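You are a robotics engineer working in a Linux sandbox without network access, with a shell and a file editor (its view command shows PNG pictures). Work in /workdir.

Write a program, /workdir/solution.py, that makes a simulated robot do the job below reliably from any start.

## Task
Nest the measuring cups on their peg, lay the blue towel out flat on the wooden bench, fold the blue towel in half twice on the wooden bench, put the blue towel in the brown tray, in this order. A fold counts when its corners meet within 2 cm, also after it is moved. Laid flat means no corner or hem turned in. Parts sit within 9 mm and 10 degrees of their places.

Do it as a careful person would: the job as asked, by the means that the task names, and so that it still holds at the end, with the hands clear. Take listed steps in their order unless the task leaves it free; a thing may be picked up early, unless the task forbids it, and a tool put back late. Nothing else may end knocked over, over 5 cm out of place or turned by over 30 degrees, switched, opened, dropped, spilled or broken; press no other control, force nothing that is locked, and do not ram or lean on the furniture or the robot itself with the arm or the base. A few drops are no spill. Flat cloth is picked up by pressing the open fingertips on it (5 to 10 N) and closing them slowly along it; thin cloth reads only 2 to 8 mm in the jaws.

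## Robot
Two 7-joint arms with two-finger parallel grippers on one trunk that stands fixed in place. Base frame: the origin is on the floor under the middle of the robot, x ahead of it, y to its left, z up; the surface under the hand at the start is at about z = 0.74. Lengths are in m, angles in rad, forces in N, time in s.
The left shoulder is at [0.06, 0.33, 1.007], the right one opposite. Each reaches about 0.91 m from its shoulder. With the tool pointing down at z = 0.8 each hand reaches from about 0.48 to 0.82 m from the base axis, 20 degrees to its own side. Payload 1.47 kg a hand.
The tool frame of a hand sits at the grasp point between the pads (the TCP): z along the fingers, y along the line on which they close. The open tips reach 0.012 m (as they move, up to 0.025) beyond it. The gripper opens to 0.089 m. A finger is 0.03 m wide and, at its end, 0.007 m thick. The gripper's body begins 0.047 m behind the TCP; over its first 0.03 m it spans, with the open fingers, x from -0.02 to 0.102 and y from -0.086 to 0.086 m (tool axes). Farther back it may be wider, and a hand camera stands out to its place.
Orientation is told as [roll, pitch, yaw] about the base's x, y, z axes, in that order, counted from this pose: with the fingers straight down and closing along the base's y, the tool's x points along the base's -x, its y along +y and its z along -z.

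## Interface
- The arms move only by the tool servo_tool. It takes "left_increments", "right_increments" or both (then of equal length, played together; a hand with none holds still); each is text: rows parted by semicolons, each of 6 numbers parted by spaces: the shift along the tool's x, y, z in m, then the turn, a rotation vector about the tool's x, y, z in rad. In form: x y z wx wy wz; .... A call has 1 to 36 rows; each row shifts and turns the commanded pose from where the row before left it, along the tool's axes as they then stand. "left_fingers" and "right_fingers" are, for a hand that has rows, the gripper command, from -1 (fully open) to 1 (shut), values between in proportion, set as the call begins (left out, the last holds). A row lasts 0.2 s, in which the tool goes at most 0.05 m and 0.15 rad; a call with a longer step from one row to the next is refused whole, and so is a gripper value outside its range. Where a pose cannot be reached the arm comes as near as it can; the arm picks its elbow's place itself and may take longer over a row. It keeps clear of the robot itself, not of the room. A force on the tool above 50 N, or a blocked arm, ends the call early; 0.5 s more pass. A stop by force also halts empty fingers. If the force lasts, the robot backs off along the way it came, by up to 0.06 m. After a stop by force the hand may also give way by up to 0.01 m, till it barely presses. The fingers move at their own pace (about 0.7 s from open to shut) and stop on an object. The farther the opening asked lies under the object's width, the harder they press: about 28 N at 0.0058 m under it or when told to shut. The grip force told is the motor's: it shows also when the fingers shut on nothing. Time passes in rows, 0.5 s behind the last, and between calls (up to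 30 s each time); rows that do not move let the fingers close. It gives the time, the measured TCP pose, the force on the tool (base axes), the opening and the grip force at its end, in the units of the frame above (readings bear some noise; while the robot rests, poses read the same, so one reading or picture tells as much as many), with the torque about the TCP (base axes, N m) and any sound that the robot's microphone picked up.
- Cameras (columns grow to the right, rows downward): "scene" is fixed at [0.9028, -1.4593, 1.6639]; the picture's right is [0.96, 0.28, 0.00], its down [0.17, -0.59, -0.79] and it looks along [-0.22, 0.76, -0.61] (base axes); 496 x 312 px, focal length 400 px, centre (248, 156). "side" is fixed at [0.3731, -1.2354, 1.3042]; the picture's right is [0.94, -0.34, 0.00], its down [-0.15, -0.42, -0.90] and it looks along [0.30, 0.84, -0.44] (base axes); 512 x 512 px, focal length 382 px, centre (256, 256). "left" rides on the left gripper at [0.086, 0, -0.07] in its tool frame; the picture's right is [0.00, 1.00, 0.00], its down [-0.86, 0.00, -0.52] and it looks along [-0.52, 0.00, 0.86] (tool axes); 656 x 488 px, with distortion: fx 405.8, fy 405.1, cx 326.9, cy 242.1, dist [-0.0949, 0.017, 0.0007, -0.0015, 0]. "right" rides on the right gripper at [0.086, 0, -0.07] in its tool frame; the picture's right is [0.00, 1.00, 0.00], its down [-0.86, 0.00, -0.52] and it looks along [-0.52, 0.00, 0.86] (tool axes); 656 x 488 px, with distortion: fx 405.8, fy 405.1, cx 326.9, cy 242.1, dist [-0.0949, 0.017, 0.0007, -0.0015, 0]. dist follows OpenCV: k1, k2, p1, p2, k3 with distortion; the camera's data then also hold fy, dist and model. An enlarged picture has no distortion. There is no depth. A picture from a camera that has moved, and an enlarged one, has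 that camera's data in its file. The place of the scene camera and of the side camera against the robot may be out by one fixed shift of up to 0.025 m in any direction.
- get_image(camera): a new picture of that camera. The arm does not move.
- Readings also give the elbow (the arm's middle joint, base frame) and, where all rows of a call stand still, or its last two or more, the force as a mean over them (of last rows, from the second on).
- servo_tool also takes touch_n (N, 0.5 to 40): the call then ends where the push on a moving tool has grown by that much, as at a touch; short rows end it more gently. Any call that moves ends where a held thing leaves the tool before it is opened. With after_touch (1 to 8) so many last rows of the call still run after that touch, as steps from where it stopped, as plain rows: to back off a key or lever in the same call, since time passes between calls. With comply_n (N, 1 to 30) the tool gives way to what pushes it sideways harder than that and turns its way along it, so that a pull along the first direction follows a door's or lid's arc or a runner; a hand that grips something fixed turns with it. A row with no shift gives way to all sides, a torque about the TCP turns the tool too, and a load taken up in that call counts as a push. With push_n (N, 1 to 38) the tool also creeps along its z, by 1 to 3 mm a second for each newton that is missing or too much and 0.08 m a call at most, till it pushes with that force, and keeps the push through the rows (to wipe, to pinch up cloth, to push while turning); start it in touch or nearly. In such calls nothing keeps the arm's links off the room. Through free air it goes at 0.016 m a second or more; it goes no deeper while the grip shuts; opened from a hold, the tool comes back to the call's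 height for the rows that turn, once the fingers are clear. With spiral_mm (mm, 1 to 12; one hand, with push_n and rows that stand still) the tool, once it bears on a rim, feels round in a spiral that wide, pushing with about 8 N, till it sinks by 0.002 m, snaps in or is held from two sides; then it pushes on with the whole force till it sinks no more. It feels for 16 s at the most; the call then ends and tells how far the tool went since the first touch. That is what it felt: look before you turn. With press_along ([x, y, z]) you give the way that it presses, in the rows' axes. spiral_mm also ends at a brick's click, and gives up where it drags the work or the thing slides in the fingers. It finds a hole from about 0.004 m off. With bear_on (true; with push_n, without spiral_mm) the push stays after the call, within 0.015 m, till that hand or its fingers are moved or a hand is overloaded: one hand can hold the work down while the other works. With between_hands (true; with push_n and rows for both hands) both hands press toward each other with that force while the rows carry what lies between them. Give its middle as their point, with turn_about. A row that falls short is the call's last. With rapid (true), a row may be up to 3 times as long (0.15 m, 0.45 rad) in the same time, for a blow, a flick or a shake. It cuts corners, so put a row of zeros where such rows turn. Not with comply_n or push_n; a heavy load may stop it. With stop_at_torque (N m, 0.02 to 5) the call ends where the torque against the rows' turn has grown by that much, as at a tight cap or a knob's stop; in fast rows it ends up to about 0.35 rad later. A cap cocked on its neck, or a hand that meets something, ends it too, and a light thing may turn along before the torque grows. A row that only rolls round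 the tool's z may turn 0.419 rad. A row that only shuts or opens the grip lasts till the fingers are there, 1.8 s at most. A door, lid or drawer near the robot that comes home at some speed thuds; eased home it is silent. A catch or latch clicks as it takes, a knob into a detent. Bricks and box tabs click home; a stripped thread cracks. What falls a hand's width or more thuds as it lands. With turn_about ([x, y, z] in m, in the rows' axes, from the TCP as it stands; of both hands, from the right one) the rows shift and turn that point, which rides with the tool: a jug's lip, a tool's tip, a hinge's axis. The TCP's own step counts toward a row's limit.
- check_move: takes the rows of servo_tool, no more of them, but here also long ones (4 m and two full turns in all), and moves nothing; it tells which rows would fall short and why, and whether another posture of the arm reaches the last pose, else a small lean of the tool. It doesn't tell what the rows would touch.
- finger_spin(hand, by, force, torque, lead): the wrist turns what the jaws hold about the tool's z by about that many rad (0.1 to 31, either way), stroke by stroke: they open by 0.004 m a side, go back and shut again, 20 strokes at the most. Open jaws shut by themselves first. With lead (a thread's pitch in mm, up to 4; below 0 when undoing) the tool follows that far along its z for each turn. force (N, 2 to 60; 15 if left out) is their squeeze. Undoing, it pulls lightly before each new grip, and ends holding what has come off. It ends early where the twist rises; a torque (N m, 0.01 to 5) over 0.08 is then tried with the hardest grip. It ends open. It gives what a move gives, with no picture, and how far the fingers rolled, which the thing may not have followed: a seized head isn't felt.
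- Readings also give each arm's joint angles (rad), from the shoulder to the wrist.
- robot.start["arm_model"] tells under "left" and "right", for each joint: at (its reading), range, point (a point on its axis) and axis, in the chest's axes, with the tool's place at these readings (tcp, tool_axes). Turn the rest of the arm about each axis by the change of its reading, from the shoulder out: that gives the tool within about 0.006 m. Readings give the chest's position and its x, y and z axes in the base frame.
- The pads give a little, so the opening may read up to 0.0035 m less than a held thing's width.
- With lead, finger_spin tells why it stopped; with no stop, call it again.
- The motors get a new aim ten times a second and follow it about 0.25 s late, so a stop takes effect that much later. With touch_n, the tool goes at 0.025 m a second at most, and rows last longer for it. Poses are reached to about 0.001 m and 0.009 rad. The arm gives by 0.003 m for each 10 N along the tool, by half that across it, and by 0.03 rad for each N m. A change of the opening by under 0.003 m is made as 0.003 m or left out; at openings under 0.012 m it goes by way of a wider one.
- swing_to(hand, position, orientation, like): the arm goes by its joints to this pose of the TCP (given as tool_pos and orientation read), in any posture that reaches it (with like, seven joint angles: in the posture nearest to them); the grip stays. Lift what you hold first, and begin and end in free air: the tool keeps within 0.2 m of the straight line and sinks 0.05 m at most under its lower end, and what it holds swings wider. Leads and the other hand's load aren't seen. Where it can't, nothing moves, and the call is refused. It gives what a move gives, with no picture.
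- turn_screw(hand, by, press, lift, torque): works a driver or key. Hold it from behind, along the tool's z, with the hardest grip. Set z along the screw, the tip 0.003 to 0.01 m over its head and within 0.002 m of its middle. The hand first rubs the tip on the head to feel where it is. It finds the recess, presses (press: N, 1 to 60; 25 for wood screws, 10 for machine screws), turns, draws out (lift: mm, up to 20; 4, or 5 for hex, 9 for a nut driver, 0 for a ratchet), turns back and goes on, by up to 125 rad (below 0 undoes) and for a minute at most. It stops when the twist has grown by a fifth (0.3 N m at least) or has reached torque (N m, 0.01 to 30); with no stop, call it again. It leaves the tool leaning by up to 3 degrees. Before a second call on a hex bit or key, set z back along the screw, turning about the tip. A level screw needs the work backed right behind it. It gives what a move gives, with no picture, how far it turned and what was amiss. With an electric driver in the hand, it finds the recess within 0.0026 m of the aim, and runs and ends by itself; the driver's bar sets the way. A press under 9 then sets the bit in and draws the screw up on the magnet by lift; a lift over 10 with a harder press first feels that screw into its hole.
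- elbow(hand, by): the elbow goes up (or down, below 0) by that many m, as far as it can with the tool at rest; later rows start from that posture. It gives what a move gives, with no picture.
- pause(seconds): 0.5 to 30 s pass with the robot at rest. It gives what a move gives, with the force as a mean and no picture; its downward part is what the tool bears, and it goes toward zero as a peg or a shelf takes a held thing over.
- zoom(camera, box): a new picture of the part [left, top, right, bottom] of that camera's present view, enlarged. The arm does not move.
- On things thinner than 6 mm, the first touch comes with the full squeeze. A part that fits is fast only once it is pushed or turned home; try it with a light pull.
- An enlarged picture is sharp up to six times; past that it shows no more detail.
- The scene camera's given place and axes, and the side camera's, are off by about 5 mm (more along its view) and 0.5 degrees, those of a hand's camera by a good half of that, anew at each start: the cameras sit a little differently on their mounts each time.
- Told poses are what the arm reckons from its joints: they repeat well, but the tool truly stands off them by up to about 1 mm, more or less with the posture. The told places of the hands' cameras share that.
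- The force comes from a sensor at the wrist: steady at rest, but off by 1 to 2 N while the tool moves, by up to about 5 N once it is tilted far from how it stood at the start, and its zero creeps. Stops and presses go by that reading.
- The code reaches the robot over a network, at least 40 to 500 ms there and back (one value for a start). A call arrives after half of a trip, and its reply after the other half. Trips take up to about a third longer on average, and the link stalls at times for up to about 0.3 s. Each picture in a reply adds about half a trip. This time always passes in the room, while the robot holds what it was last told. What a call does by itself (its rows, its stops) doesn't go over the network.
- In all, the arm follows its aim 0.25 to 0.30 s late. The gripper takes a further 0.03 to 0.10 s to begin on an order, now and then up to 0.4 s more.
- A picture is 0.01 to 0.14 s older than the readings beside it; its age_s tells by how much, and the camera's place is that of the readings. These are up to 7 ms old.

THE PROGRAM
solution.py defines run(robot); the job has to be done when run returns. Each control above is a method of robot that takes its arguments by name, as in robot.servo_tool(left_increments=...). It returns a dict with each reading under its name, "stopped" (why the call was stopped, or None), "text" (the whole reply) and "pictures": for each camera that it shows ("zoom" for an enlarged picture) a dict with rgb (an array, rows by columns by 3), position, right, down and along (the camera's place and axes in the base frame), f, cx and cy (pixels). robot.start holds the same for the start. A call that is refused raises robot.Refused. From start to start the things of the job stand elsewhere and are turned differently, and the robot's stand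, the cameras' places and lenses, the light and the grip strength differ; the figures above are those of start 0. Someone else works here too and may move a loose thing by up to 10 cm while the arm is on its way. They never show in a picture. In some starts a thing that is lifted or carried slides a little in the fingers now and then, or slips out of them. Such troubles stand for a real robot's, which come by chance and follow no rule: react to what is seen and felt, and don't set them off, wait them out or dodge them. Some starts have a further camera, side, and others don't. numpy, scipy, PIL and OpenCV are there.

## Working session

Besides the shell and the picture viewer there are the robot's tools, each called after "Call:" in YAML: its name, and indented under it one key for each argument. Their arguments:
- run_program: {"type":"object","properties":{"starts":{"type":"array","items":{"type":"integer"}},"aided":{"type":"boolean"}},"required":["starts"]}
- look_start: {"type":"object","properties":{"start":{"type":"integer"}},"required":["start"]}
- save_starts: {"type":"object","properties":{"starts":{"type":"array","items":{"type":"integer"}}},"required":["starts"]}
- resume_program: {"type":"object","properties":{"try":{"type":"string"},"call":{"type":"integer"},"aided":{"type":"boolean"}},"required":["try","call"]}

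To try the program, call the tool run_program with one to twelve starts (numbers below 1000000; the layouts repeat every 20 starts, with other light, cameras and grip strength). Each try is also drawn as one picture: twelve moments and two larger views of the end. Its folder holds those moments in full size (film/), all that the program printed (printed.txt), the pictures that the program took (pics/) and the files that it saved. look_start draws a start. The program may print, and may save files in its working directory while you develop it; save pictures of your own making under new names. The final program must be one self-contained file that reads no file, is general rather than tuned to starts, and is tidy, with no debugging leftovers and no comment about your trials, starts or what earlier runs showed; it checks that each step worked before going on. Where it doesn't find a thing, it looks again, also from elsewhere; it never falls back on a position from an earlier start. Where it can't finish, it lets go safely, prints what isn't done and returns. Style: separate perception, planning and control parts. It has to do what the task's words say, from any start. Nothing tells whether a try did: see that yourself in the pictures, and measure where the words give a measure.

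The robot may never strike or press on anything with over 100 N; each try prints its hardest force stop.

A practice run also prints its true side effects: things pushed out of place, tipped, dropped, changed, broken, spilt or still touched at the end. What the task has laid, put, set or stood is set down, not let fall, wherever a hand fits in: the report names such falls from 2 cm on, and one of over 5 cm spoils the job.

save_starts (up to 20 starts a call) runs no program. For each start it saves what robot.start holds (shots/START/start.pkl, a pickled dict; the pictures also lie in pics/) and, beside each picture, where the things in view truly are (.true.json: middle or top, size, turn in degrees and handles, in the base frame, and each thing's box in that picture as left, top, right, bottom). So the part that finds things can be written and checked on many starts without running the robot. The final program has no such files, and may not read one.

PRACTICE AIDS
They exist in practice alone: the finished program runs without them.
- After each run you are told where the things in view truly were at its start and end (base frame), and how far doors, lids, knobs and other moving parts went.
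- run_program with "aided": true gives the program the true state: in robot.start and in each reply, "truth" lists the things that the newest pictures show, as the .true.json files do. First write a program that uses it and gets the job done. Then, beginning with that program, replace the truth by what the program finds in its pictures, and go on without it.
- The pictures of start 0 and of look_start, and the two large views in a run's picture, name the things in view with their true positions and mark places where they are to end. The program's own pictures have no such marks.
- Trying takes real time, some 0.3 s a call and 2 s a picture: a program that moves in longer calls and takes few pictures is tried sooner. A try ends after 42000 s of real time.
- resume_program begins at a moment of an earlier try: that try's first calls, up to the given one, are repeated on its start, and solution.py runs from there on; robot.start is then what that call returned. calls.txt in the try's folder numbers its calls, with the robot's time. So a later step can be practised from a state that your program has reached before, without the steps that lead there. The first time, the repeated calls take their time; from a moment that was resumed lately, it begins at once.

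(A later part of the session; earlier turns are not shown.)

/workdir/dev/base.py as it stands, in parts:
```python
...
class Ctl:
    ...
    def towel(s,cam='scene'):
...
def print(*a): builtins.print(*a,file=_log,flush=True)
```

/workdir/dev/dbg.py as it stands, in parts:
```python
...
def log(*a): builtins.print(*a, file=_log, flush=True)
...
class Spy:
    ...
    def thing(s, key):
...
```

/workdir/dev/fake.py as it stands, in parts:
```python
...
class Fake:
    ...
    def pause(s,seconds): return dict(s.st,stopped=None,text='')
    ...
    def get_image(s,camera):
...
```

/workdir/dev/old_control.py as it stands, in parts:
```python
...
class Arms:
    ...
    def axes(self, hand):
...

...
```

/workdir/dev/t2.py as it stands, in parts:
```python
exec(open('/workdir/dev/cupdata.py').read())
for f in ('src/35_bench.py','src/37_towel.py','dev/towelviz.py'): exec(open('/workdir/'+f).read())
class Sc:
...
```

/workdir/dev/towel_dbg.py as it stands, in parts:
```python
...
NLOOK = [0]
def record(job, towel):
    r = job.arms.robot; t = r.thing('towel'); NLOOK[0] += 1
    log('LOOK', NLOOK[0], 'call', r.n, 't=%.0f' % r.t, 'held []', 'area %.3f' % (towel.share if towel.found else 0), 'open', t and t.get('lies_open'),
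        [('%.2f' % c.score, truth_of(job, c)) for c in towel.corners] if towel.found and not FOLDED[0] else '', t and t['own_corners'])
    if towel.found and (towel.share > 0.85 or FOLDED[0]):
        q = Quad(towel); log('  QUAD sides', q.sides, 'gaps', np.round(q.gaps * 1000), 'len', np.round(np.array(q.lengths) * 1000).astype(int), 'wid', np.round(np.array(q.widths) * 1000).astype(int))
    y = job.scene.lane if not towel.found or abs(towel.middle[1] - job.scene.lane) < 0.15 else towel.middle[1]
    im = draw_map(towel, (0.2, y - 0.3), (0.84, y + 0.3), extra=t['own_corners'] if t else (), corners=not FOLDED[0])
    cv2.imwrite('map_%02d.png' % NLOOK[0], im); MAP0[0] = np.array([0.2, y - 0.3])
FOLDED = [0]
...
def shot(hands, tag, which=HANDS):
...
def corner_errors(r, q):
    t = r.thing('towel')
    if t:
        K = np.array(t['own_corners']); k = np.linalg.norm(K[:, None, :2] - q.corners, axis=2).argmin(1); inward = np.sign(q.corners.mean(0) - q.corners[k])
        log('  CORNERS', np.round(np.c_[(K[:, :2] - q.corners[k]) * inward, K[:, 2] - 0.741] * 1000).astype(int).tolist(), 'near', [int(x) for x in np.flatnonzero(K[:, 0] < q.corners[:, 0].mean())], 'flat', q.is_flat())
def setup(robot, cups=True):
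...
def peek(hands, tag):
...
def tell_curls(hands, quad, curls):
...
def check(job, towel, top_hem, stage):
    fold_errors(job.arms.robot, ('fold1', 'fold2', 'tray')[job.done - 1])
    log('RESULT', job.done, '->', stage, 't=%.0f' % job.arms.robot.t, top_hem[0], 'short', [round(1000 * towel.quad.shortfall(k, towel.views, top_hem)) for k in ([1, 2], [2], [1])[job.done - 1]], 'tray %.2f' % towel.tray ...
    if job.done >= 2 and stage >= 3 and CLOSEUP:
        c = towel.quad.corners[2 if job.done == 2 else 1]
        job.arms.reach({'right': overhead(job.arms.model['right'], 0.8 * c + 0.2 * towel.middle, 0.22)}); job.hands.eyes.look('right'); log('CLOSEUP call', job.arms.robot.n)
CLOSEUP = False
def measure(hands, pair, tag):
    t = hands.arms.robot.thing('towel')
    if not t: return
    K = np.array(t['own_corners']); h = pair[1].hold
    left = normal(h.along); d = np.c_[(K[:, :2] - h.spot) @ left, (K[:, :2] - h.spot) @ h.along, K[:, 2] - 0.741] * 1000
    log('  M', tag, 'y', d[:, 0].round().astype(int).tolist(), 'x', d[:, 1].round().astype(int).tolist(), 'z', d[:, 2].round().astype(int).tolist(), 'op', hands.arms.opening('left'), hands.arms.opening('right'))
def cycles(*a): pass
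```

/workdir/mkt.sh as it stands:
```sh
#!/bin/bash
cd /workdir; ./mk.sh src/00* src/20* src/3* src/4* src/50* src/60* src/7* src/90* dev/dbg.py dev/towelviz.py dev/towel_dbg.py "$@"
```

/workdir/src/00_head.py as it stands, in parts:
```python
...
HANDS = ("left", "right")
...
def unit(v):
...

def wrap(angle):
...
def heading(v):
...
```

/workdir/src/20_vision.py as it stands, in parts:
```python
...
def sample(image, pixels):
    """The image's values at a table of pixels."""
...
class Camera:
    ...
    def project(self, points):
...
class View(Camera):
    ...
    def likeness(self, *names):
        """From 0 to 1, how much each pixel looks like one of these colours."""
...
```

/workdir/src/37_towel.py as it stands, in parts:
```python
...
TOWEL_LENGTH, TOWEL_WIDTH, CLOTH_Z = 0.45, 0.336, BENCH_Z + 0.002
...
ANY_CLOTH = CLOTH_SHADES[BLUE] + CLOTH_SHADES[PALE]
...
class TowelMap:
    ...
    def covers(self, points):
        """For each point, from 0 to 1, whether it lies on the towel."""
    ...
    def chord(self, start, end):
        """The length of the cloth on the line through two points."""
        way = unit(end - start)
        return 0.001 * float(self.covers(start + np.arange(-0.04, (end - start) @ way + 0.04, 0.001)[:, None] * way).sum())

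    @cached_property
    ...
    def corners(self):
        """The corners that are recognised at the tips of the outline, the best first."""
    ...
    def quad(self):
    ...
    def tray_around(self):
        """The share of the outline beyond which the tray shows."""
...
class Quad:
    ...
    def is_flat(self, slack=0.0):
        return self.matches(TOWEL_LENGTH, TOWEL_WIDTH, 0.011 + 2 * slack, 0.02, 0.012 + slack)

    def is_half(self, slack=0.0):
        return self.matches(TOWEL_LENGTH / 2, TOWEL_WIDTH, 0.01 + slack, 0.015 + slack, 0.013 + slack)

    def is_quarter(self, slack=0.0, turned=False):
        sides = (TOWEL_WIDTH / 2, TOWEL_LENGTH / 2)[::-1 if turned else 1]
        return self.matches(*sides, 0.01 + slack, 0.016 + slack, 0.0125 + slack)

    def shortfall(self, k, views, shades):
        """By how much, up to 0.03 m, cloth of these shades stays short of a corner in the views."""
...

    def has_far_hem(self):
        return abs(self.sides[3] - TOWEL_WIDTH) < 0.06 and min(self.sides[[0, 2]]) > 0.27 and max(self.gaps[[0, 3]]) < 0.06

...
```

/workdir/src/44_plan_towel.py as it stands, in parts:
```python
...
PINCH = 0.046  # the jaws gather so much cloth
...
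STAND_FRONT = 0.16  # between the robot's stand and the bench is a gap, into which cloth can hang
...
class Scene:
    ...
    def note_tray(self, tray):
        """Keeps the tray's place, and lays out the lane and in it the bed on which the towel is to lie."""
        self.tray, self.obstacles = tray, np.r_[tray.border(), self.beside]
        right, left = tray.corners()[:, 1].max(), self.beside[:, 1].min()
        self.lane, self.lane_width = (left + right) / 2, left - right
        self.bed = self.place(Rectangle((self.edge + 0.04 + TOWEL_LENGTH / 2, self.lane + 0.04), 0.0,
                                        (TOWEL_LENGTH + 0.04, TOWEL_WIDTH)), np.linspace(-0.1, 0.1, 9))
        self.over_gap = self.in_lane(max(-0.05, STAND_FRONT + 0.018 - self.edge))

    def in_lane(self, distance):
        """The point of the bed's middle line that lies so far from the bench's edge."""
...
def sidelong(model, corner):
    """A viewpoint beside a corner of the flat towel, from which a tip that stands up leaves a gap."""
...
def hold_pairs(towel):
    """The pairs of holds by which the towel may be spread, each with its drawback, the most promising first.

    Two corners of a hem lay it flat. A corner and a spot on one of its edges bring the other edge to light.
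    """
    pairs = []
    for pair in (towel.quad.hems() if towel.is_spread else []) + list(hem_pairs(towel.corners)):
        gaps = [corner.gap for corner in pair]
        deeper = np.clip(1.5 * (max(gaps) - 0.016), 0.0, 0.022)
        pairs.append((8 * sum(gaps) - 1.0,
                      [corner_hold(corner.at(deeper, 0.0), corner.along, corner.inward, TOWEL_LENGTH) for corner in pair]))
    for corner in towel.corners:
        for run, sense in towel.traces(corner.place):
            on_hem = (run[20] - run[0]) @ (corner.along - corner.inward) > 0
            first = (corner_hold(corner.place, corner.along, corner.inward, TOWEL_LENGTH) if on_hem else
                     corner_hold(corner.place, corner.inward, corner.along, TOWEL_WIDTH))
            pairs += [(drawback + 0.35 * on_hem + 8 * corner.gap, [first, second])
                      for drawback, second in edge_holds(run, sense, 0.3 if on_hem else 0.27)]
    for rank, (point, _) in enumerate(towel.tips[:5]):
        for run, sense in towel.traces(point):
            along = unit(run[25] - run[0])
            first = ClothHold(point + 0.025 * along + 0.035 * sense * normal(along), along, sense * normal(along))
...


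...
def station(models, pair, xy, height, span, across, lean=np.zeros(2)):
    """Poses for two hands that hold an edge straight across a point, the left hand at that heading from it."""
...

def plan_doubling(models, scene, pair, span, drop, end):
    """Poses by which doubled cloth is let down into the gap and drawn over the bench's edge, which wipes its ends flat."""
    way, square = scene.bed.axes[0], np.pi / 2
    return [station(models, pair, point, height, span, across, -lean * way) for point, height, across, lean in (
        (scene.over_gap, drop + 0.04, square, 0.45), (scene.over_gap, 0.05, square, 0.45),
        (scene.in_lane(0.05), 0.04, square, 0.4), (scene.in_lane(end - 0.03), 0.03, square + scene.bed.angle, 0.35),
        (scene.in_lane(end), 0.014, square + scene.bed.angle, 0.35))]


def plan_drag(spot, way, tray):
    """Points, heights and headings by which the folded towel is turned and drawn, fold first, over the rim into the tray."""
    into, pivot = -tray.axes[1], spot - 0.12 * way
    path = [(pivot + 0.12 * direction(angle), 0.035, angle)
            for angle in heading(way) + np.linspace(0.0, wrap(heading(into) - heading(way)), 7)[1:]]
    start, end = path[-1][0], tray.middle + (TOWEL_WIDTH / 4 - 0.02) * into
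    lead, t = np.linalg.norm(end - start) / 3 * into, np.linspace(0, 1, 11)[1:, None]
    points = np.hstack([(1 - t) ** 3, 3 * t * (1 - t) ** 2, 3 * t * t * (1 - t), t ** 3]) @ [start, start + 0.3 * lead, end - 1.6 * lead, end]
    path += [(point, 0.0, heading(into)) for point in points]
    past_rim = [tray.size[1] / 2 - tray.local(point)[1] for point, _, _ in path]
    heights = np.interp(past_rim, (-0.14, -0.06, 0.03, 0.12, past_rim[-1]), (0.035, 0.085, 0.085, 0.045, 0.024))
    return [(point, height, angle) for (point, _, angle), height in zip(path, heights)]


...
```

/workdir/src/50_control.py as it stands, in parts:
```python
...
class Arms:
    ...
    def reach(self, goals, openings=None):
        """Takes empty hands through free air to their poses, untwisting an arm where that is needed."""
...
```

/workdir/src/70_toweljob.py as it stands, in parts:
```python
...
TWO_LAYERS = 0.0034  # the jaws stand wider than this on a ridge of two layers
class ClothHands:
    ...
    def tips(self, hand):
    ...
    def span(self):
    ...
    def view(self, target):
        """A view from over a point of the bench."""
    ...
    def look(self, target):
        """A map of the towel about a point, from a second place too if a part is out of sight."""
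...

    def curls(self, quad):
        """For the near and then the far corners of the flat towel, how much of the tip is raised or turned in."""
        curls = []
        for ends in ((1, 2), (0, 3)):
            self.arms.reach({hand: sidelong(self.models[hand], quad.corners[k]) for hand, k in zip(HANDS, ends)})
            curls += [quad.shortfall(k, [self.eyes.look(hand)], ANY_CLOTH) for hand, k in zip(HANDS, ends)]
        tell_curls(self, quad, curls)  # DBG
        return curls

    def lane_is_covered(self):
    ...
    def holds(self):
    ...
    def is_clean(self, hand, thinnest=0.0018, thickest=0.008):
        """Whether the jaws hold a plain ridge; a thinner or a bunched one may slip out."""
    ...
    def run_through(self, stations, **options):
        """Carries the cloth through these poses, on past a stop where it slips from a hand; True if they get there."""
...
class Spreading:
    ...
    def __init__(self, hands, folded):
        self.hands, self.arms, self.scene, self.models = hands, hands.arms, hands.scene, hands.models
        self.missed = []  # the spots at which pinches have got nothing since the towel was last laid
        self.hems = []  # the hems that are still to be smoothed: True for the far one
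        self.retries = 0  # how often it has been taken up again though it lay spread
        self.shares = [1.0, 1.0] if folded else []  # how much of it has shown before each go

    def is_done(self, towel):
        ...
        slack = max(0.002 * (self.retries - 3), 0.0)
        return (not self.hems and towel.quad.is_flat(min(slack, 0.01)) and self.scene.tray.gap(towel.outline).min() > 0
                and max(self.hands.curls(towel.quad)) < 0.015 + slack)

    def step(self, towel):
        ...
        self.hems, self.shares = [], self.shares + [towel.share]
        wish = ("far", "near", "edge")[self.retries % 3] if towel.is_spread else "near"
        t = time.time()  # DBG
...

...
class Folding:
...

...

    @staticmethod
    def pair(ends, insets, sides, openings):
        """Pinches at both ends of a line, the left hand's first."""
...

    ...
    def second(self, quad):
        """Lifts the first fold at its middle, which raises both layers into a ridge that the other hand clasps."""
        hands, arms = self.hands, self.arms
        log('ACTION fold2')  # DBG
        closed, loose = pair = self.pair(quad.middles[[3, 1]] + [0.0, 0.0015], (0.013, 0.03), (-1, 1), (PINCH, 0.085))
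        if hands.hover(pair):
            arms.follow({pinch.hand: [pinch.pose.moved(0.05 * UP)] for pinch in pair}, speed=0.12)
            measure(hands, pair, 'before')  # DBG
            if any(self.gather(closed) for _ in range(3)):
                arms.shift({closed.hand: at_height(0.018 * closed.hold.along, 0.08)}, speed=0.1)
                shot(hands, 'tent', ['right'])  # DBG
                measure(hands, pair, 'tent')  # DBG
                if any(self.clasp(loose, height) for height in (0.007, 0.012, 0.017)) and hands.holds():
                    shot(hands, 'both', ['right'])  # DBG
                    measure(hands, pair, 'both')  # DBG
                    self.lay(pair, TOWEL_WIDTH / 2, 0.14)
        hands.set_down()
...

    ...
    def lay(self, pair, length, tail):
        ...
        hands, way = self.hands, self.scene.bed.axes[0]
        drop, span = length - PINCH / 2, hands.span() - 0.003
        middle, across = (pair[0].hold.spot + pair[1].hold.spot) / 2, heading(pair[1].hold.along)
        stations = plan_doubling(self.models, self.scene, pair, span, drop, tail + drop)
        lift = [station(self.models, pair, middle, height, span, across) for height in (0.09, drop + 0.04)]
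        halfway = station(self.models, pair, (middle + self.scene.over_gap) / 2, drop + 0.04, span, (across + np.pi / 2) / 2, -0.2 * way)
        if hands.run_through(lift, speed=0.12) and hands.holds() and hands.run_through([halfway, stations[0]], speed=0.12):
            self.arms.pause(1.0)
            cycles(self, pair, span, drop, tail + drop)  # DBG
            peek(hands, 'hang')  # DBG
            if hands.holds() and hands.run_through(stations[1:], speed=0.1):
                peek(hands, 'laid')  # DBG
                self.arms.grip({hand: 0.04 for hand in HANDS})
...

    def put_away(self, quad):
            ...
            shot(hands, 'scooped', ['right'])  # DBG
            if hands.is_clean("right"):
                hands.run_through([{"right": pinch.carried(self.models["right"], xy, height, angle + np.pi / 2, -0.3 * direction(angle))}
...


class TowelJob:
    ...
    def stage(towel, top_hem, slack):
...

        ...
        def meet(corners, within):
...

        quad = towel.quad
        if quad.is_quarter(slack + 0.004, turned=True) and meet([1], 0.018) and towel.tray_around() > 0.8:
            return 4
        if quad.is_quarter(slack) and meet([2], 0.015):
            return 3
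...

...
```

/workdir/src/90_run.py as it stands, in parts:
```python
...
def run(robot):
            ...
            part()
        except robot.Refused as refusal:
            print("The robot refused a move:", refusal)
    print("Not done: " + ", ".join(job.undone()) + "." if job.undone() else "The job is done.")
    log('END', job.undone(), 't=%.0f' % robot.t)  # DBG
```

```bash
cd /workdir && grep -h SCOOP runs/03[89]_*/log.txt runs/04*/log.txt | awk '{printf "%.1f ", $2*1000}' | tr ' ' '\n' | sort -n | tr '\n' ' '; echo; python3 - <<'E'
import glob,re,ast,numpy as np
ys=[]
for f in glob.glob('runs/04[012]_*/log.txt'):
    for l in open(f):
        if 'M before' in l:
            y=ast.literal_eval(re.findall(r'\[[^\]]*\]',l)[0]); ys.append(np.mean(y))
print(np.round(sorted(ys),1), np.median(ys))
E
python3 tmp/f2.py 041 042 | cut -c1-260 | head -50
```

```text
2.4 2.8 3.2 3.7 3.7 4.1 4.3 4.3 4.3 4.3 4.3 4.4 4.4 4.4 4.4 4.4 4.4 4.4 4.4 4.4 4.5 4.5 4.5 4.7 4.8 4.8 4.8 4.9 5.2 5.3 5.5 5.5 5.6 5.6 5.9 6.0 6.0 6.4 12.4 
[-10.2  -7.2  -6.   -5.2  -4.5  -4.5  -4.5  -4.2  -4.2  -4.   -3.8  -3.2
  -3.2  -3.2  -3.   -3.   -2.8  -2.8  -2.5  -2.5  -2.2  -2.   -2.   -1.8
  -1.8  -1.8  -1.8  -1.5  -1.2  -1.2  -1.2  -1.   -1.   -0.8  -0.8  -0.8
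  -0.8  -0.5  -0.5  -0.5  -0.5  -0.2  -0.2  -0.2   0.    0.2   0.2   0.8
   0.8   1.2   1.2   1.5   1.5   1.5] -1.625
(0,1,2,3) 11 042s70:73 tray 10 z0 [0,16,1,0] cl [4.1] [5.6] hang [[9,-1,0],[-4,-6,2],[-4,-4,0],[-2,11,10]] end [[4,-3,0],[-3,-2,2],[-6,2,3],[5,3,5]]
(0,1,2,3) 12 042s73:19 tray 7 z0 [0,11,4,0] cl [4.7] [4.3] hang [[9,1,4],[-2,-1,4],[-2,1,0],[-7,1,19]] end [[4,-1,0],[-3,2,0],[-6,1,2],[5,-3,4]]
(0,1,2,3) 16 041s53:16 tray 12 z0 [0,13,4,0] cl [4.0] [4.0] hang [[10,-9,3],[7,16,0],[-5,-5,2],[-13,-1,13]] end [[6,-3,0],[-7,2,2],[-4,1,3],[5,0,12]]
(0,1,2,3) 19 041s52:57 tray 16 z0 [0,0,0,4] cl [4.4] [4.4] hang [[13,4,2],[16,4,0],[-12,-3,5],[-16,-6,20]] end [[9,-3,0],[-8,6,0],[-3,-2,5],[4,-2,10]]
(0,1,2,3) 19 042s70:29 tray - z0 [0,12,5,0] cl [3.7] [4.4] hang [[19,0,9],[0,5,0],[-8,-1,6],[-11,-4,22]] end [[4,3,0],[-8,1,1],[-7,1,6],[10,-4,5]]
(0,1,2,3) 20 041s56:32 tray 22 z0 [1,12,3,7] cl [4.8] [4.4] hang [[18,-13,5],[8,3,0],[0,2,1],[-26,8,15]] end [[6,-7,0],[-6,3,2],[-7,1,4],[7,4,17]]
(0,1,2,3) 20 042s66:96 tray - z0 [3,14,1,0] cl [4.0] [4.4] hang [[12,-5,4],[4,9,0],[-11,-7,4],[-5,3,14]] end [[9,-7,0],[-4,2,2],[-4,-5,5],[-1,10,5]]
(0,1,2,3) 20 042s67:24 tray - z0 [3,0,0,6] cl [4.4] [4.4] hang [[25,-6,1],[10,-2,0],[-15,-6,1],[-21,16,12]] end [[4,-3,0],[-5,-2,0],[-6,-5,7],[8,9,5]]
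(0,1,2,3) 21 042s68:29 tray - z0 [0,7,0,0] cl [4.5] [4.7] hang [[11,2,15],[1,-1,0],[-7,1,0],[-5,-2,26]] end [[10,-2,0],[-10,2,4],[-9,2,5],[11,-2,2]]
(0,1,2,3) 22 042s74:26 tray - z0 [5,15,3,0] cl [4.1] [4.3] hang [[20,-7,15],[0,9,3],[-2,1,0],[-17,-3,25]] end [[9,-4,0],[-9,4,8],[-9,1,11],[10,-2,16]]
(0,1,2,3) 23 041s63:15 tray 18 z0 [1,8,0,0] cl [4.1] [4.1] hang [[8,-3,7],[8,13,0],[-8,-7,2],[-9,-4,17]] end [[9,-4,0],[-9,9,6],[-6,-3,6],[5,-3,5]]
(0,1,2,3) 25 042s72:25 tray - z0 [0,0,0,0] cl [3.7] [4.4] hang [[21,8,4],[18,0,0],[-23,-10,4],[-17,2,20]] end [[2,-1,0],[-8,-4,0],[-8,-5,9],[12,9,5]]
(0,1,2,3) 25 042s73:8 tray - z0 [0,5,0,0] cl [4.3] [4.0] hang [[16,-1,16],[3,4,3],[-3,6,0],[-17,-8,33]] end [[10,-4,1],[-9,2,2],[-12,5,3],[12,-3,3]]
(0,1,2,3) 25 042s75:8 tray - z0 [0,9,0,0] cl [4.0] [4.0] hang [[10,-1,9],[-4,3,1],[-7,-1,0],[1,-1,26]] end [[5,-3,0],[-10,4,10],[-9,0,14],[14,-2,4]]
(0,1,2,3) 26 042s72:56 tray - z0 [0,0,0,0] cl [3.7] [4.1] hang [[12,-3,4],[0,-2,0],[-9,-1,1],[-2,7,13]] end [[7,-8,0],[-8,-3,0],[-6,-6,5],[7,17,5]]
(0,1,2,3) 27 042s67:9 tray - z0 [0,3,0,6] cl [4.0] [4.4] hang [[11,2,9],[3,2,2],[0,-2,0],[-13,-2,28]] end [[4,1,0],[-8,1,4],[-10,-1,6],[15,-2,16]]
(0,1,2,3) 34 042s66:130 tray - z0 [3,8,0,7] cl [5.2] [4.4] hang [[24,-6,1],[2,12,0],[0,-11,2],[-26,6,13]] end [[6,-9,0],[0,-2,8],[0,-8,12],[-7,20,12]]
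(0,1,2,3) 35 042s72:32 tray - z0 [0,2,0,0] cl [4.4] [4.1] hang [[5,4,1],[2,-7,0],[-3,-5,0],[-5,7,13]] end [[0,-6,0],[-6,-8,2],[-7,-8,4],[12,21,6]]
(0,1,2,3) 52 042s72:79 tray 35 z0 [0,0,0,0] cl [3.7] [4.4] hang [[11,-3,5],[9,-3,0],[-9,-5,7],[-12,12,17]] end [[4,-17,0],[-8,-12,0],[-6,-5,14],[9,33,14]]
(0,1,2,3) 53 041s56:19 tray - z0 [0,9,1,7] cl [4.1] [6.8,6.5,6.0] hang [[12,-8,36],[-3,-4,37],[11,3,0],[-20,11,47]] end [[12,-10,0],[10,-1,13],[-36,12,0],[14,-2,12]]
(1,0,3,2) 8 042s70:61 tray 42 z0 [0,2,0,0] cl [3.7] [4.4] hang [[12,3,6],[8,-2,0],[-9,-2,6],[-13,0,13]] end [[3,3,0],[-3,0,2],[0,-2,3],[-1,-1,6]]
(1,0,3,2) 10 041s60:10 tray 5 z0 [0,0,4,0] cl [4.3] [5.3] hang [[16,-1,6],[6,-4,0],[0,6,0],[-23,-1,14]] end [[5,4,0],[-1,-2,2],[-4,2,3],[1,-4,3]]
(1,0,3,2) 12 041s58:23 tray 5 z0 [0,0,9,0] cl [4.1] [5.2] hang [[18,-3,9],[4,-9,1],[-3,7,0],[-18,6,10]] end [[7,1,0],[-3,-1,1],[-5,1,1],[-1,-1,5]]
(1,0,3,2) 12 041s59:11 tray 10 z0 [0,3,8,0] cl [4.8] [4.8] hang [[6,2,8],[6,-8,0],[2,10,0],[-14,-4,6]] end [[2,6,0],[0,-2,1],[-2,0,2],[1,-4,6]]
(1,0,3,2) 12 042s66:47 tray 36 z0 [0,0,12,1] cl [6.4] [4.4] hang [[8,-7,11],[8,4,0],[2,7,1],[-17,-4,8]] end [[5,1,2],[-3,5,0],[-4,-1,1],[1,-5,6]]
(1,0,3,2) 14 041s59:37 tray 11 z0 [0,6,8,0] cl [6.0] [4.8] hang [[8,7,5],[2,0,0],[4,-4,4],[-14,-2,5]] end [[1,6,0],[0,1,2],[0,-3,3],[0,-5,9]]
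(1,0,3,2) 14 041s62:27 tray - z0 [4,5,1,0] cl [2.8] [4.4] hang [[16,9,7],[3,-4,2],[1,-2,0],[-19,-4,9]] end [[5,7,0],[-2,3,2],[-4,-3,3],[1,-7,5]]
(1,0,3,2) 14 042s66:24 tray 75 z0 [0,1,6,0] cl [4.0] [4.4] hang [[7,1,10],[9,-3,0],[6,8,2],[-20,-6,13]] end [[6,6,0],[-5,-2,0],[-5,2,2],[3,-5,7]]
(1,0,3,2) 16 042s66:119 tray 28 z0 [0,0,0,4] cl [4.0] [4.4] hang [[11,6,12],[10,-4,0],[-9,-1,2],[-13,0,8]] end [[2,8,0],[-2,-4,0],[-3,0,10],[3,-4,10]]
(1,0,3,2) 21 042s74:53 tray - z0 [0,0,0,0] cl [4.1] [4.3] hang [[7,6,6],[15,-6,0],[-5,-5,0],[-18,6,6]] end [[6,-2,0],[-1,-6,2],[-4,-5,9],[-2,13,10]]
(1,0,3,2) 26 042s74:67 tray 16 z0 [0,1,0,0] cl [4.1] [4.9] hang [[12,-3,11],[10,-1,0],[-11,0,5],[-11,5,7]] end [[9,-8,0],[-2,-3,1],[-1,0,13],[-6,11,10]]
(1,0,3,2) 32 041s54:61 tray 30 z0 [0,0,12,0] cl [4.5] [4.5] hang [[8,-2,13],[7,-6,0],[-6,13,2],[-8,-5,10]] end [[1,-4,0],[-3,-10,2],[6,21,4],[-5,-7,3]]
(1,0,3,2) 43 042s64:38 tray - z0 [10,3,8,10] cl [6.3] [7.7,4.6] hang [[30,3,40],[3,5,0],[4,-9,34],[-36,2,43]] end [[10,3,0],[-26,8,4],[5,-3,0],[12,-7,18]]
(1,0,3,2) 51 041s57:14 tray 13 z0 [0,2,9,3] cl [4.3] [4.3] hang [[11,8,8],[8,-3,0],[-5,6,0],[-14,-9,14]] end [[32,17,5],[-12,-5,0],[-14,-5,1],[-6,-7,16]]
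(1,0,3,2) 58 042s72:94 tray 25 z0 [13,3,12,6] cl [3.7] [4.4] hang [[17,-5,13],[-3,-3,0],[4,11,5],[-17,-2,12]] end [[27,25,0],[-13,-17,2],[-8,9,2],[-8,-18,11]]
(1,0,3,2) 334 041s58:17 tray - z0 [0,1,10,0] cl [2.8] [0.0,0.0,0.0] hang None end [[1,-163,2],[3,-167,0],[-3,164,0],[-1,167,1]]
(2,3,0,1) 12 041s61:12 tray 9 z0 [0,0,0,0] cl [4.4] [4.4] hang [[13,-5,5],[11,-6,3],[-14,4,0],[-11,7,9]] end [[5,-1,0],[-5,2,0],[-4,0,4],[5,-1,5]]
(2,3,0,1) 12 042s69:10 tray - z0 [0,0,0,0] cl [4.0] [5.2] hang [[9,0,6],[8,-1,2],[-4,-1,0],[-12,2,16]] end [[4,1,0],[-4,-1,1],[-7,1,5],[5,0,8]]
(2,3,0,1) 15 042s71:28 tray 14 z0 [0,0,2,4] cl [3.6] [4.8] hang [[13,0,4],[7,4,0],[-11,0,1],[-10,-3,18]] end [[2,2,0],[-3,0,2],[-6,1,3],[7,-4,9]]
(2,3,0,1) 15 042s75:21 tray - z0 [3,0,3,10] cl [4.0] [4.3] hang [[18,-8,5],[4,-3,4],[-2,-5,0],[-20,16,16]] end [[6,-1,0],[-5,3,0],[-5,-2,1],[5,0,11]]
(2,3,0,1) 17 042s75:29 tray - z0 [0,0,0,7] cl [3.6] [4.3] hang [[15,0,4],[3,-5,8],[-5,0,0],[-12,6,14]] end [[5,-3,0],[-4,1,0],[-5,-5,1],[3,7,10]]
(2,3,0,1) 19 041s55:30 tray 17 z0 [3,1,3,9] cl [4.5] [4.5] hang [[12,-8,1],[7,1,4],[-4,-6,0],[-15,12,10]] end [[4,-3,0],[-3,6,0],[-4,-3,4],[5,-1,16]]
(2,3,0,1) 25 041s55:22 tray - z0 [4,0,4,12] cl [3.9] [4.5] hang [[25,1,1],[11,-2,3],[-9,-7,0],[-28,7,17]] end [[2,-2,0],[-5,2,0],[-6,-4,4],[9,4,21]]
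(2,3,0,1) 26 041s56:11 tray - z0 [0,7,0,10] cl [4.4] [4.4] hang [[18,3,2],[7,-6,0],[-6,-3,2],[-18,5,15]] end [[6,-5,0],[-1,-3,9],[-5,-1,9],[0,10,21]]
(2,3,0,1) 31 042s66:68 tray - z0 [1,0,0,14] cl [3.6] [4.4] hang [[9,-10,9],[12,-7,8],[-2,-1,0],[-18,18,12]] end [[4,-6,0],[-6,-3,0],[-8,-4,1],[10,11,22]]
(2,3,0,1) 56 041s59:27 tray - z0 [0,0,0,9] cl [2.8] [3.6] hang [[16,8,9],[4,5,0],[-6,-12,34],[-14,0,52]] end [[-15,9,0],[-24,13,0],[11,-15,5],[26,-6,17]]
(3,2,1,0) 10 042s65:72 tray 7 z0 [0,0,0,0] cl [3.8] [5.1] hang [[6,6,11],[5,1,0],[-7,-3,3],[-5,-3,6]] end [[3,5,0],[0,-2,2],[-2,-1,6],[1,-3,6]]
(3,2,1,0) 11 042s70:44 tray 35 z0 [4,4,0,0] cl [3.7] [11.1,4.4] hang [[22,2,4],[-2,-6,0],[-11,3,5],[-10,0,8]] end [[3,5,0],[-3,0,1],[0,-3,6],[-1,-1,8]]
(3,2,1,0) 12 042s75:49 tray 6 z0 [6,2,0,0] cl [4.0] [4.3] hang [[19,2,9],[3,0,0],[-11,-5,2],[-12,4,9]] end [[7,0,0],[-3,3,2],[-4,-1,4],[-1,-1,6]]
(3,2,1,0) 16 042s69:24 tray 10 z0 [1,0,0,4] cl [4.0] [4.4] hang [[17,0,6],[12,-7,0],[-8,3,0],[-22,5,11]] end [[6,1,0],[-1,-4,2],[-3,1,9],[-3,1,13]]
```

```bash
cd /workdir && python3 - <<'E'
import re
def sub(path, old, new, count=1):
    s=open(path).read(); assert s.count(old)==count, (path, old, s.count(old)); open(path,'w').write(s.replace(old,new))
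T='src/37_towel.py'; P='src/44_plan_towel.py'; J='src/70_toweljob.py'; R='src/90_run.py'
sub(T,'''        way = unit(end - start)
        return 0.001 * float(self.covers(start + np.arange(-0.04, (end - start) @ way + 0.04, 0.001)[:, None] * way).sum())
''','''        beyond = 0.04 * unit(end - start)
        points = np.linspace(start - beyond, end + beyond, 500)
        return float(self.covers(points).sum() * np.linalg.norm(points[1] - points[0]))
''')
sub(T,"0.011 + 2 * slack, 0.02, 0.012 + slack)","0.011 + 2 * slack, 0.035, 0.015 + slack)")
sub(T,"0.01 + slack, 0.015 + slack, 0.013 + slack)","0.01 + slack, 0.016 + slack, 0.02 + slack)")
sub(T,"0.01 + slack, 0.016 + slack, 0.0125 + slack)","0.01 + slack, 0.017 + slack, 0.02 + slack)")
sub(T,'''    def has_far_hem(self):''','''    def underlap(self, k, view):
        """How widely the lower of two layers shows at the side of a near corner: its blue stripes lie under pale ones."""
        corner, step = self.corners[k], 0.0005
        along, inward = (unit(self.corners[other] - corner) for other in (3 * (k - 1), 3 - k))
        points = corner + np.arange(0.006, 0.11, 0.001)[:, None, None] * along + np.arange(-0.008, 0.024, step)[:, None] * inward
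        blue = sample(view.likeness("blue"), view.project(np.dstack([points, np.full(points.shape[:2], CLOTH_Z)])))
        pale_on_top = cv2.erode((blue[:, -12:].mean(1, keepdims=True) < 0.3).astype(np.uint8), np.ones((7, 1), np.uint8))
        return step * float((blue * pale_on_top).sum() / max(pale_on_top.sum(), 1))

    def has_far_hem(self):''')
sub(P,"self.over_gap = self.in_lane(max(-0.05, STAND_FRONT + 0.018 - self.edge))","self.over_gap = self.in_lane(-np.clip(self.edge - STAND_FRONT - 0.026, 0.026, 0.048))")
sub(P,"deeper = np.clip(1.5 * (max(gaps) - 0.016), 0.0, 0.022)","deeper = np.clip(1.2 * (max(gaps) - 0.006), 0.0, 0.022)")
s=open(P).read(); a=s.index('def plan_doubling'); b=s.index('def plan_drag')
s=s[:a]+'''def plan_doubling(models, scene, pair, span, drop, end):
    """Three lists of poses for cloth that is pinched along its middle.

    The first lifts it, the second brings it over the gap so gently that it does not swing, and the third
    lets it down and draws it over the bench's edge, which wipes its ends flat.
    """
    def stations(*steps):
        return [station(models, pair, point, height, span, np.pi / 2 + twist, -lean * scene.bed.axes[0])
                for point, height, twist, lean in steps]

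    middle, top = (pair[0].hold.spot + pair[1].hold.spot) / 2, drop + 0.04
    twist, phases = wrap(heading(pair[1].hold.along) - np.pi / 2), np.linspace(0.0, 2 * np.pi, 29)[1:]
    return (stations((middle, 0.09, twist, 0.0), (middle, top, twist, 0.0)),
            stations(*((middle + share * (scene.over_gap - middle), top, (1 - share) * twist, 0.45 * share)
                       for share in (phases - np.sin(phases)) / (2 * np.pi))),
            stations((scene.over_gap, 0.05, 0.0, 0.45), (scene.in_lane(0.05), 0.04, 0.0, 0.4),
                     (scene.in_lane(end - 0.03), 0.03, scene.bed.angle, 0.35), (scene.in_lane(end), 0.014, scene.bed.angle, 0.35)))


'''+s[b:]; open(P,'w').write(s)
sub(J,'''    def curls(self, quad):
        """For the near and then the far corners of the flat towel, how much of the tip is raised or turned in."""
        curls = []
        for ends in ((1, 2), (0, 3)):
            self.arms.reach({hand: sidelong(self.models[hand], quad.corners[k]) for hand, k in zip(HANDS, ends)})
            curls += [quad.shortfall(k, [self.eyes.look(hand)], ANY_CLOTH) for hand, k in zip(HANDS, ends)]
        tell_curls(self, quad, curls)  # DBG
        return curls
''','''    def inspect(self, quad, ends):
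        """Close views from the side of a left and a right corner, each after the corner's number."""
        self.arms.reach({hand: sidelong(self.models[hand], quad.corners[k]) for hand, k in zip(HANDS, ends)})
        return [(k, self.eyes.look(hand)) for hand, k in zip(HANDS, ends)]

    def curls(self, quad):
        """For the near and then the far corners of the flat towel, how much of the tip is raised or turned in."""
        curls = [quad.shortfall(k, [view], ANY_CLOTH) for ends in ((1, 2), (0, 3)) for k, view in self.inspect(quad, ends)]
        tell_curls(self, quad, curls)  # DBG
        return curls
''')
sub(J,'''        return (not self.hems and towel.quad.is_flat(''','''        return (not self.hems and towel.is_spread and towel.quad.is_flat(''')
sub(J,'''("far", "near", "edge")[self.retries % 3]''','''("far", "edge")[self.retries % 2]''')
sub(J,'''        self.hands, self.arms, self.scene, self.models = hands, hands.arms, hands.scene, hands.models

    @staticmethod
    def pair(''','''        self.hands, self.arms, self.scene, self.models = hands, hands.arms, hands.scene, hands.models
        self.stacked = 2  # the corner at which the second fold has brought the towel's four corners together

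    @staticmethod
    def pair(''')
sub(J,'''        """Lifts the first fold at its middle, which raises both layers into a ridge that the other hand clasps."""
        hands, arms = self.hands, self.arms
        log('ACTION fold2')  # DBG
        closed, loose = pair = self.pair(quad.middles[[3, 1]] + [0.0, 0.0015], (0.013, 0.03), (-1, 1), (PINCH, 0.085))
''','''        """Lifts the first fold at its middle, which raises both layers into a ridge that the other hand clasps.

        The side toward which the upper layer juts out comes on top, where it has the longer way round the fold.
        """
        hands, arms = self.hands, self.arms
        log('ACTION fold2')  # DBG
        left, right = (quad.underlap(k, view) for k, view in hands.inspect(quad, (1, 2)))
        top = 1 if left <= right else -1
        top = tell_top(hands, quad, left, right, top)  # DBG
        pair = self.pair(quad.middles[[3, 1]][::top] + [0.0, 0.0015 * top], (0.013, 0.03)[::top], (-top, top), (PINCH, 0.085)[::top])
        (closed, loose), self.stacked = pair[::top], 2 if top > 0 else 1
''')
sub(J,"shot(hands, 'tent', ['right'])  # DBG\n                measure(hands, pair, 'tent')  # DBG\n","pass  # DBG\n")
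sub(J,"shot(hands, 'both', ['right'])  # DBG\n                    measure(hands, pair, 'both')  # DBG\n","shot(hands, 'both', [loose.hand])  # DBG\n")
sub(J,"measure(hands, pair, 'before')  # DBG","measure(hands, loose, 'before')  # DBG")
sub(J,'''        drop, span = length - PINCH / 2, hands.span() - 0.003
        middle, across = (pair[0].hold.spot + pair[1].hold.spot) / 2, heading(pair[1].hold.along)
        stations = plan_doubling(self.models, self.scene, pair, span, drop, tail + drop)
        lift = [station(self.models, pair, middle, height, span, across) for height in (0.09, drop + 0.04)]
        halfway = station(self.models, pair, (middle + self.scene.over_gap) / 2, drop + 0.04, span, (across + np.pi / 2) / 2, -0.2 * way)
        if hands.run_through(lift, speed=0.12) and hands.holds() and hands.run_through([halfway, stations[0]], speed=0.12):
            self.arms.pause(1.0)
            cycles(self, pair, span, drop, tail + drop)  # DBG
            peek(hands, 'hang')  # DBG
            if hands.holds() and hands.run_through(stations[1:], speed=0.1):
''','''        drop = length - PINCH / 2
        lift, carry, draw = plan_doubling(self.models, self.scene, pair, hands.span() - 0.003, drop, tail + drop)
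        if hands.run_through(lift, speed=0.12) and hands.holds() and hands.run_through(carry):
            self.arms.pause(1.0)
            swing(hands)  # DBG
            peek(hands, 'hang')  # DBG
            if hands.holds() and hands.run_through(draw, speed=0.1):
''')
sub(J,'''if hands.is_clean("right"):''','''if hands.is_clean("right", TWO_LAYERS):''')
sub(J,'''    @staticmethod
    def stage(towel, top_hem, slack):''','''    def stage(self, towel, top_hem, slack):''')
sub(J,'''        quad = towel.quad
        if quad.is_quarter(slack + 0.004, turned=True) and meet([1], 0.018) and towel.tray_around() > 0.8:
            return 4
        if quad.is_quarter(slack) and meet([2], 0.015):''','''        quad, stacked = towel.quad, self.folding.stacked
        if quad.is_quarter(slack + 0.004, turned=True) and meet([stacked - 1], 0.018) and towel.tray_around() > 0.8:
            return 4
        if quad.is_quarter(slack) and meet([stacked], 0.017):''')
sub(R,'''        except robot.Refused as refusal:
            print("The robot refused a move:", refusal)
''','''        except Exception as trouble:
            print("Broke off:", repr(trouble))
            log('BROKE', __import__('traceback').format_exc())  # DBG
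''')
D='dev/towel_dbg.py'
sub(D,"for k in ([1, 2], [2], [1])[job.done - 1]]","for k in ([1, 2], [job.folding.stacked], [job.folding.stacked - 1])[job.done - 1]]")
sub(D,"def measure(hands, pair, tag):","def measure(hands, loose, tag):")
sub(D,"h = pair[1].hold","h = loose.hold")
s=open(D).read()+'''
def swing(hands):
    r = hands.arms.robot
    if type(r._r).__name__ == 'Fake': return
    X = []
    for _ in range(4):
        r.get_image(camera='scene'); t = r.thing('towel')
        if t and t.get('own_corners'): X.append(np.array(t['own_corners'])[:, 0])
    if X: log('  SWING', np.round((np.mean(X, 1) - hands.tips('right')[0]) * 1000), 'front', np.round((np.max(X) - hands.scene.edge) * 1000), 'back', np.round((np.min(X) - STAND_FRONT) * 1000))
def tell_top(hands, quad, left, right, top):
    t = hands.arms.robot.thing('towel'); true = skew = None
    if t:
        K = np.array(t['own_corners']); up = LASTNEAR[0]; low = [k for k in range(4) if k not in up]
        skew = round(1000 * (K[up, 1].mean() - K[low, 1].mean()), 1); nr = min(up, key=lambda k: K[k, 1]); true = 1 if nr % 2 else -1
    log('  TOP left %.2f right %.2f' % (1000 * left, 1000 * right), 'cue', top, 'type', true, 'skew', skew, 'call', hands.arms.robot.n)
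    return true if TRUE_TOP and true else FAKE_TOP if type(hands.arms.robot._r).__name__ == 'Fake' else top
TRUE_TOP = True; LASTNEAR = [None]; FAKE_TOP = -1
def capped(r):
    if r.t > CAP[0]: log('CAPPED'); CAP[0] = 1e9; raise RuntimeError('time cap')
CAP = [1150]
'''; open(D,'w').write(s)
sub(D,"        log('  CORNERS', np.round(","        LASTNEAR[0] = [int(x) for x in np.flatnonzero(K[:, 0] < q.corners[:, 0].mean())]\n        log('  CORNERS', np.round(")
sub(D,"    r = job.arms.robot; t = r.thing('towel'); NLOOK[0] += 1\n","    r = job.arms.robot; t = r.thing('towel'); NLOOK[0] += 1\n    if not FOLDED[0]: capped(r)\n")
E
./mkt.sh dev/empty.py && python3 dev/fake.py && grep -v '^#' tmp/fake_start1/log.txt | cut -c1-200 | tail -32
```

```text
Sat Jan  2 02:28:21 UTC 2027
OUT OF REACH right [ 0.719 -0.028  0.9  ] [ 0.045  0.021 -0.999]
OUT OF REACH right [ 0.719 -0.028  0.9  ] [ 0.045  0.021 -0.999]
OUT OF REACH right [ 0.719 -0.028  0.9  ] [ 0.045  0.021 -0.999]
OUT OF REACH right [ 0.719 -0.028  0.9  ] [ 0.045  0.021 -0.999]
OUT OF REACH right [ 0.719 -0.028  0.9  ] [ 0.045  0.021 -0.999]
OUT OF REACH right [ 0.719 -0.028  0.9  ] [ 0.045  0.021 -0.999]
OUT OF REACH right [ 0.719 -0.028  0.9  ] [ 0.045  0.021 -0.999]
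OUT OF REACH right [ 0.719 -0.028  0.9  ] [ 0.045  0.021 -0.999]
OUT OF REACH right [ 0.719 -0.028  0.9  ] [ 0.045  0.021 -0.999]
OUT OF REACH right [ 0.719 -0.028  0.9  ] [ 0.045  0.021 -0.999]
OUT OF REACH right [ 0.719 -0.028  0.9  ] [ 0.045  0.021 -0.999]
OUT OF REACH right [ 0.719 -0.028  0.9  ] [ 0.045  0.021 -0.999]
OUT OF REACH right [ 0.719 -0.028  0.9  ] [ 0.045  0.021 -0.999]
OUT OF REACH right [ 0.719 -0.028  0.9  ] [ 0.045  0.021 -0.999]
OUT OF REACH right [ 0.719 -0.028  0.9  ] [ 0.045  0.021 -0.999]
OUT OF REACH right [ 0.719 -0.028  0.9  ] [ 0.045  0.021 -0.999]
OUT OF REACH right [ 0.719 -0.028  0.9  ] [ 0.045  0.021 -0.999]
OUT OF REACH right [ 0.719 -0.028  0.9  ] [ 0.045  0.021 -0.999]
OUT OF REACH right [ 0.719 -0.028  0.9  ] [ 0.045  0.021 -0.999]
OUT OF REACH right [ 0.719 -0.028  0.9  ] [ 0.045  0.021 -0.999]
OUT OF REACH right [ 0.719 -0.028  0.9  ] [ 0.045  0.021 -0.999]
OUT OF REACH right [ 0.719 -0.028  0.9  ] [ 0.045  0.021 -0.999]
OUT OF REACH right [ 0.719 -0.028  0.9  ] [ 0.045  0.021 -0.999]
OUT OF REACH right [ 0.719 -0.028  0.9  ] [ 0.045  0.021 -0.999]
OUT OF REACH right [ 0.719 -0.028  0.9  ] [ 0.045  0.021 -0.999]
OUT OF REACH right [ 0.719 -0.028  0.9  ] [ 0.045  0.021 -0.999]
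OUT OF REACH right [ 0.719 -0.028  0.9  ] [ 0.045  0.021 -0.999]
OUT OF REACH right [ 0.719 -0.028  0.9  ] [ 0.045  0.021 -0.999]
OUT OF REACH right [ 0.719 -0.028  0.9  ] [ 0.045  0.021 -0.999]
OUT OF REACH right [ 0.719 -0.028  0.9  ] [ 0.045  0.021 -0.999]
OUT OF REACH right [ 0.719 -0.028  0.9  ] [ 0.045  0.021 -0.999]
Broke off: RuntimeError('time cap')
Not done: put the towel in the tray.
  PINCH {'right': 0.0035} [0.1]
ACTION trail right
LOOK 35 call 768 t=1044 held [] area 0.273 open None [('0.99', ''), ('0.99', ''), ('0.93', ''), ('0.91', '')] None
ACTION none took 6.1
  PINCH {'right': 0.0035} [0.1]
ACTION trail right
LOOK 36 call 791 t=1075 held [] area 0.273 open None [('0.99', ''), ('0.99', ''), ('0.93', ''), ('0.91', '')] None
ACTION none took 5.9
  PINCH {'right': 0.0035} [0.1]
ACTION trail right
LOOK 37 call 814 t=1106 held [] area 0.273 open None [('0.99', ''), ('0.99', ''), ('0.93', ''), ('0.91', '')] None
ACTION none took 5.9
  PINCH {'right': 0.0035} [0.1]
ACTION trail right
LOOK 38 call 837 t=1137 held [] area 0.273 open None [('0.99', ''), ('0.99', ''), ('0.93', ''), ('0.91', '')] None
ACTION none took 6.1
  PINCH {'right': 0.0035} [0.1]
ACTION trail right
CAPPED
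BROKE Traceback (most recent call last):
  File "<string>", line 2571, in run
  File "<string>", line 2550, in run
  File "<string>", line 2416, in run
  File "<string>", line 2425, in attempt
  File "<string>", line 2463, in lay_flat
  File "<string>", line 2476, in find
  File "<string>", line 2084, in look
  File "<string>", line 2645, in record
  File "<string>", line 2783, in capped
RuntimeError: time cap

END ('put the towel in the tray',) t=1170
```

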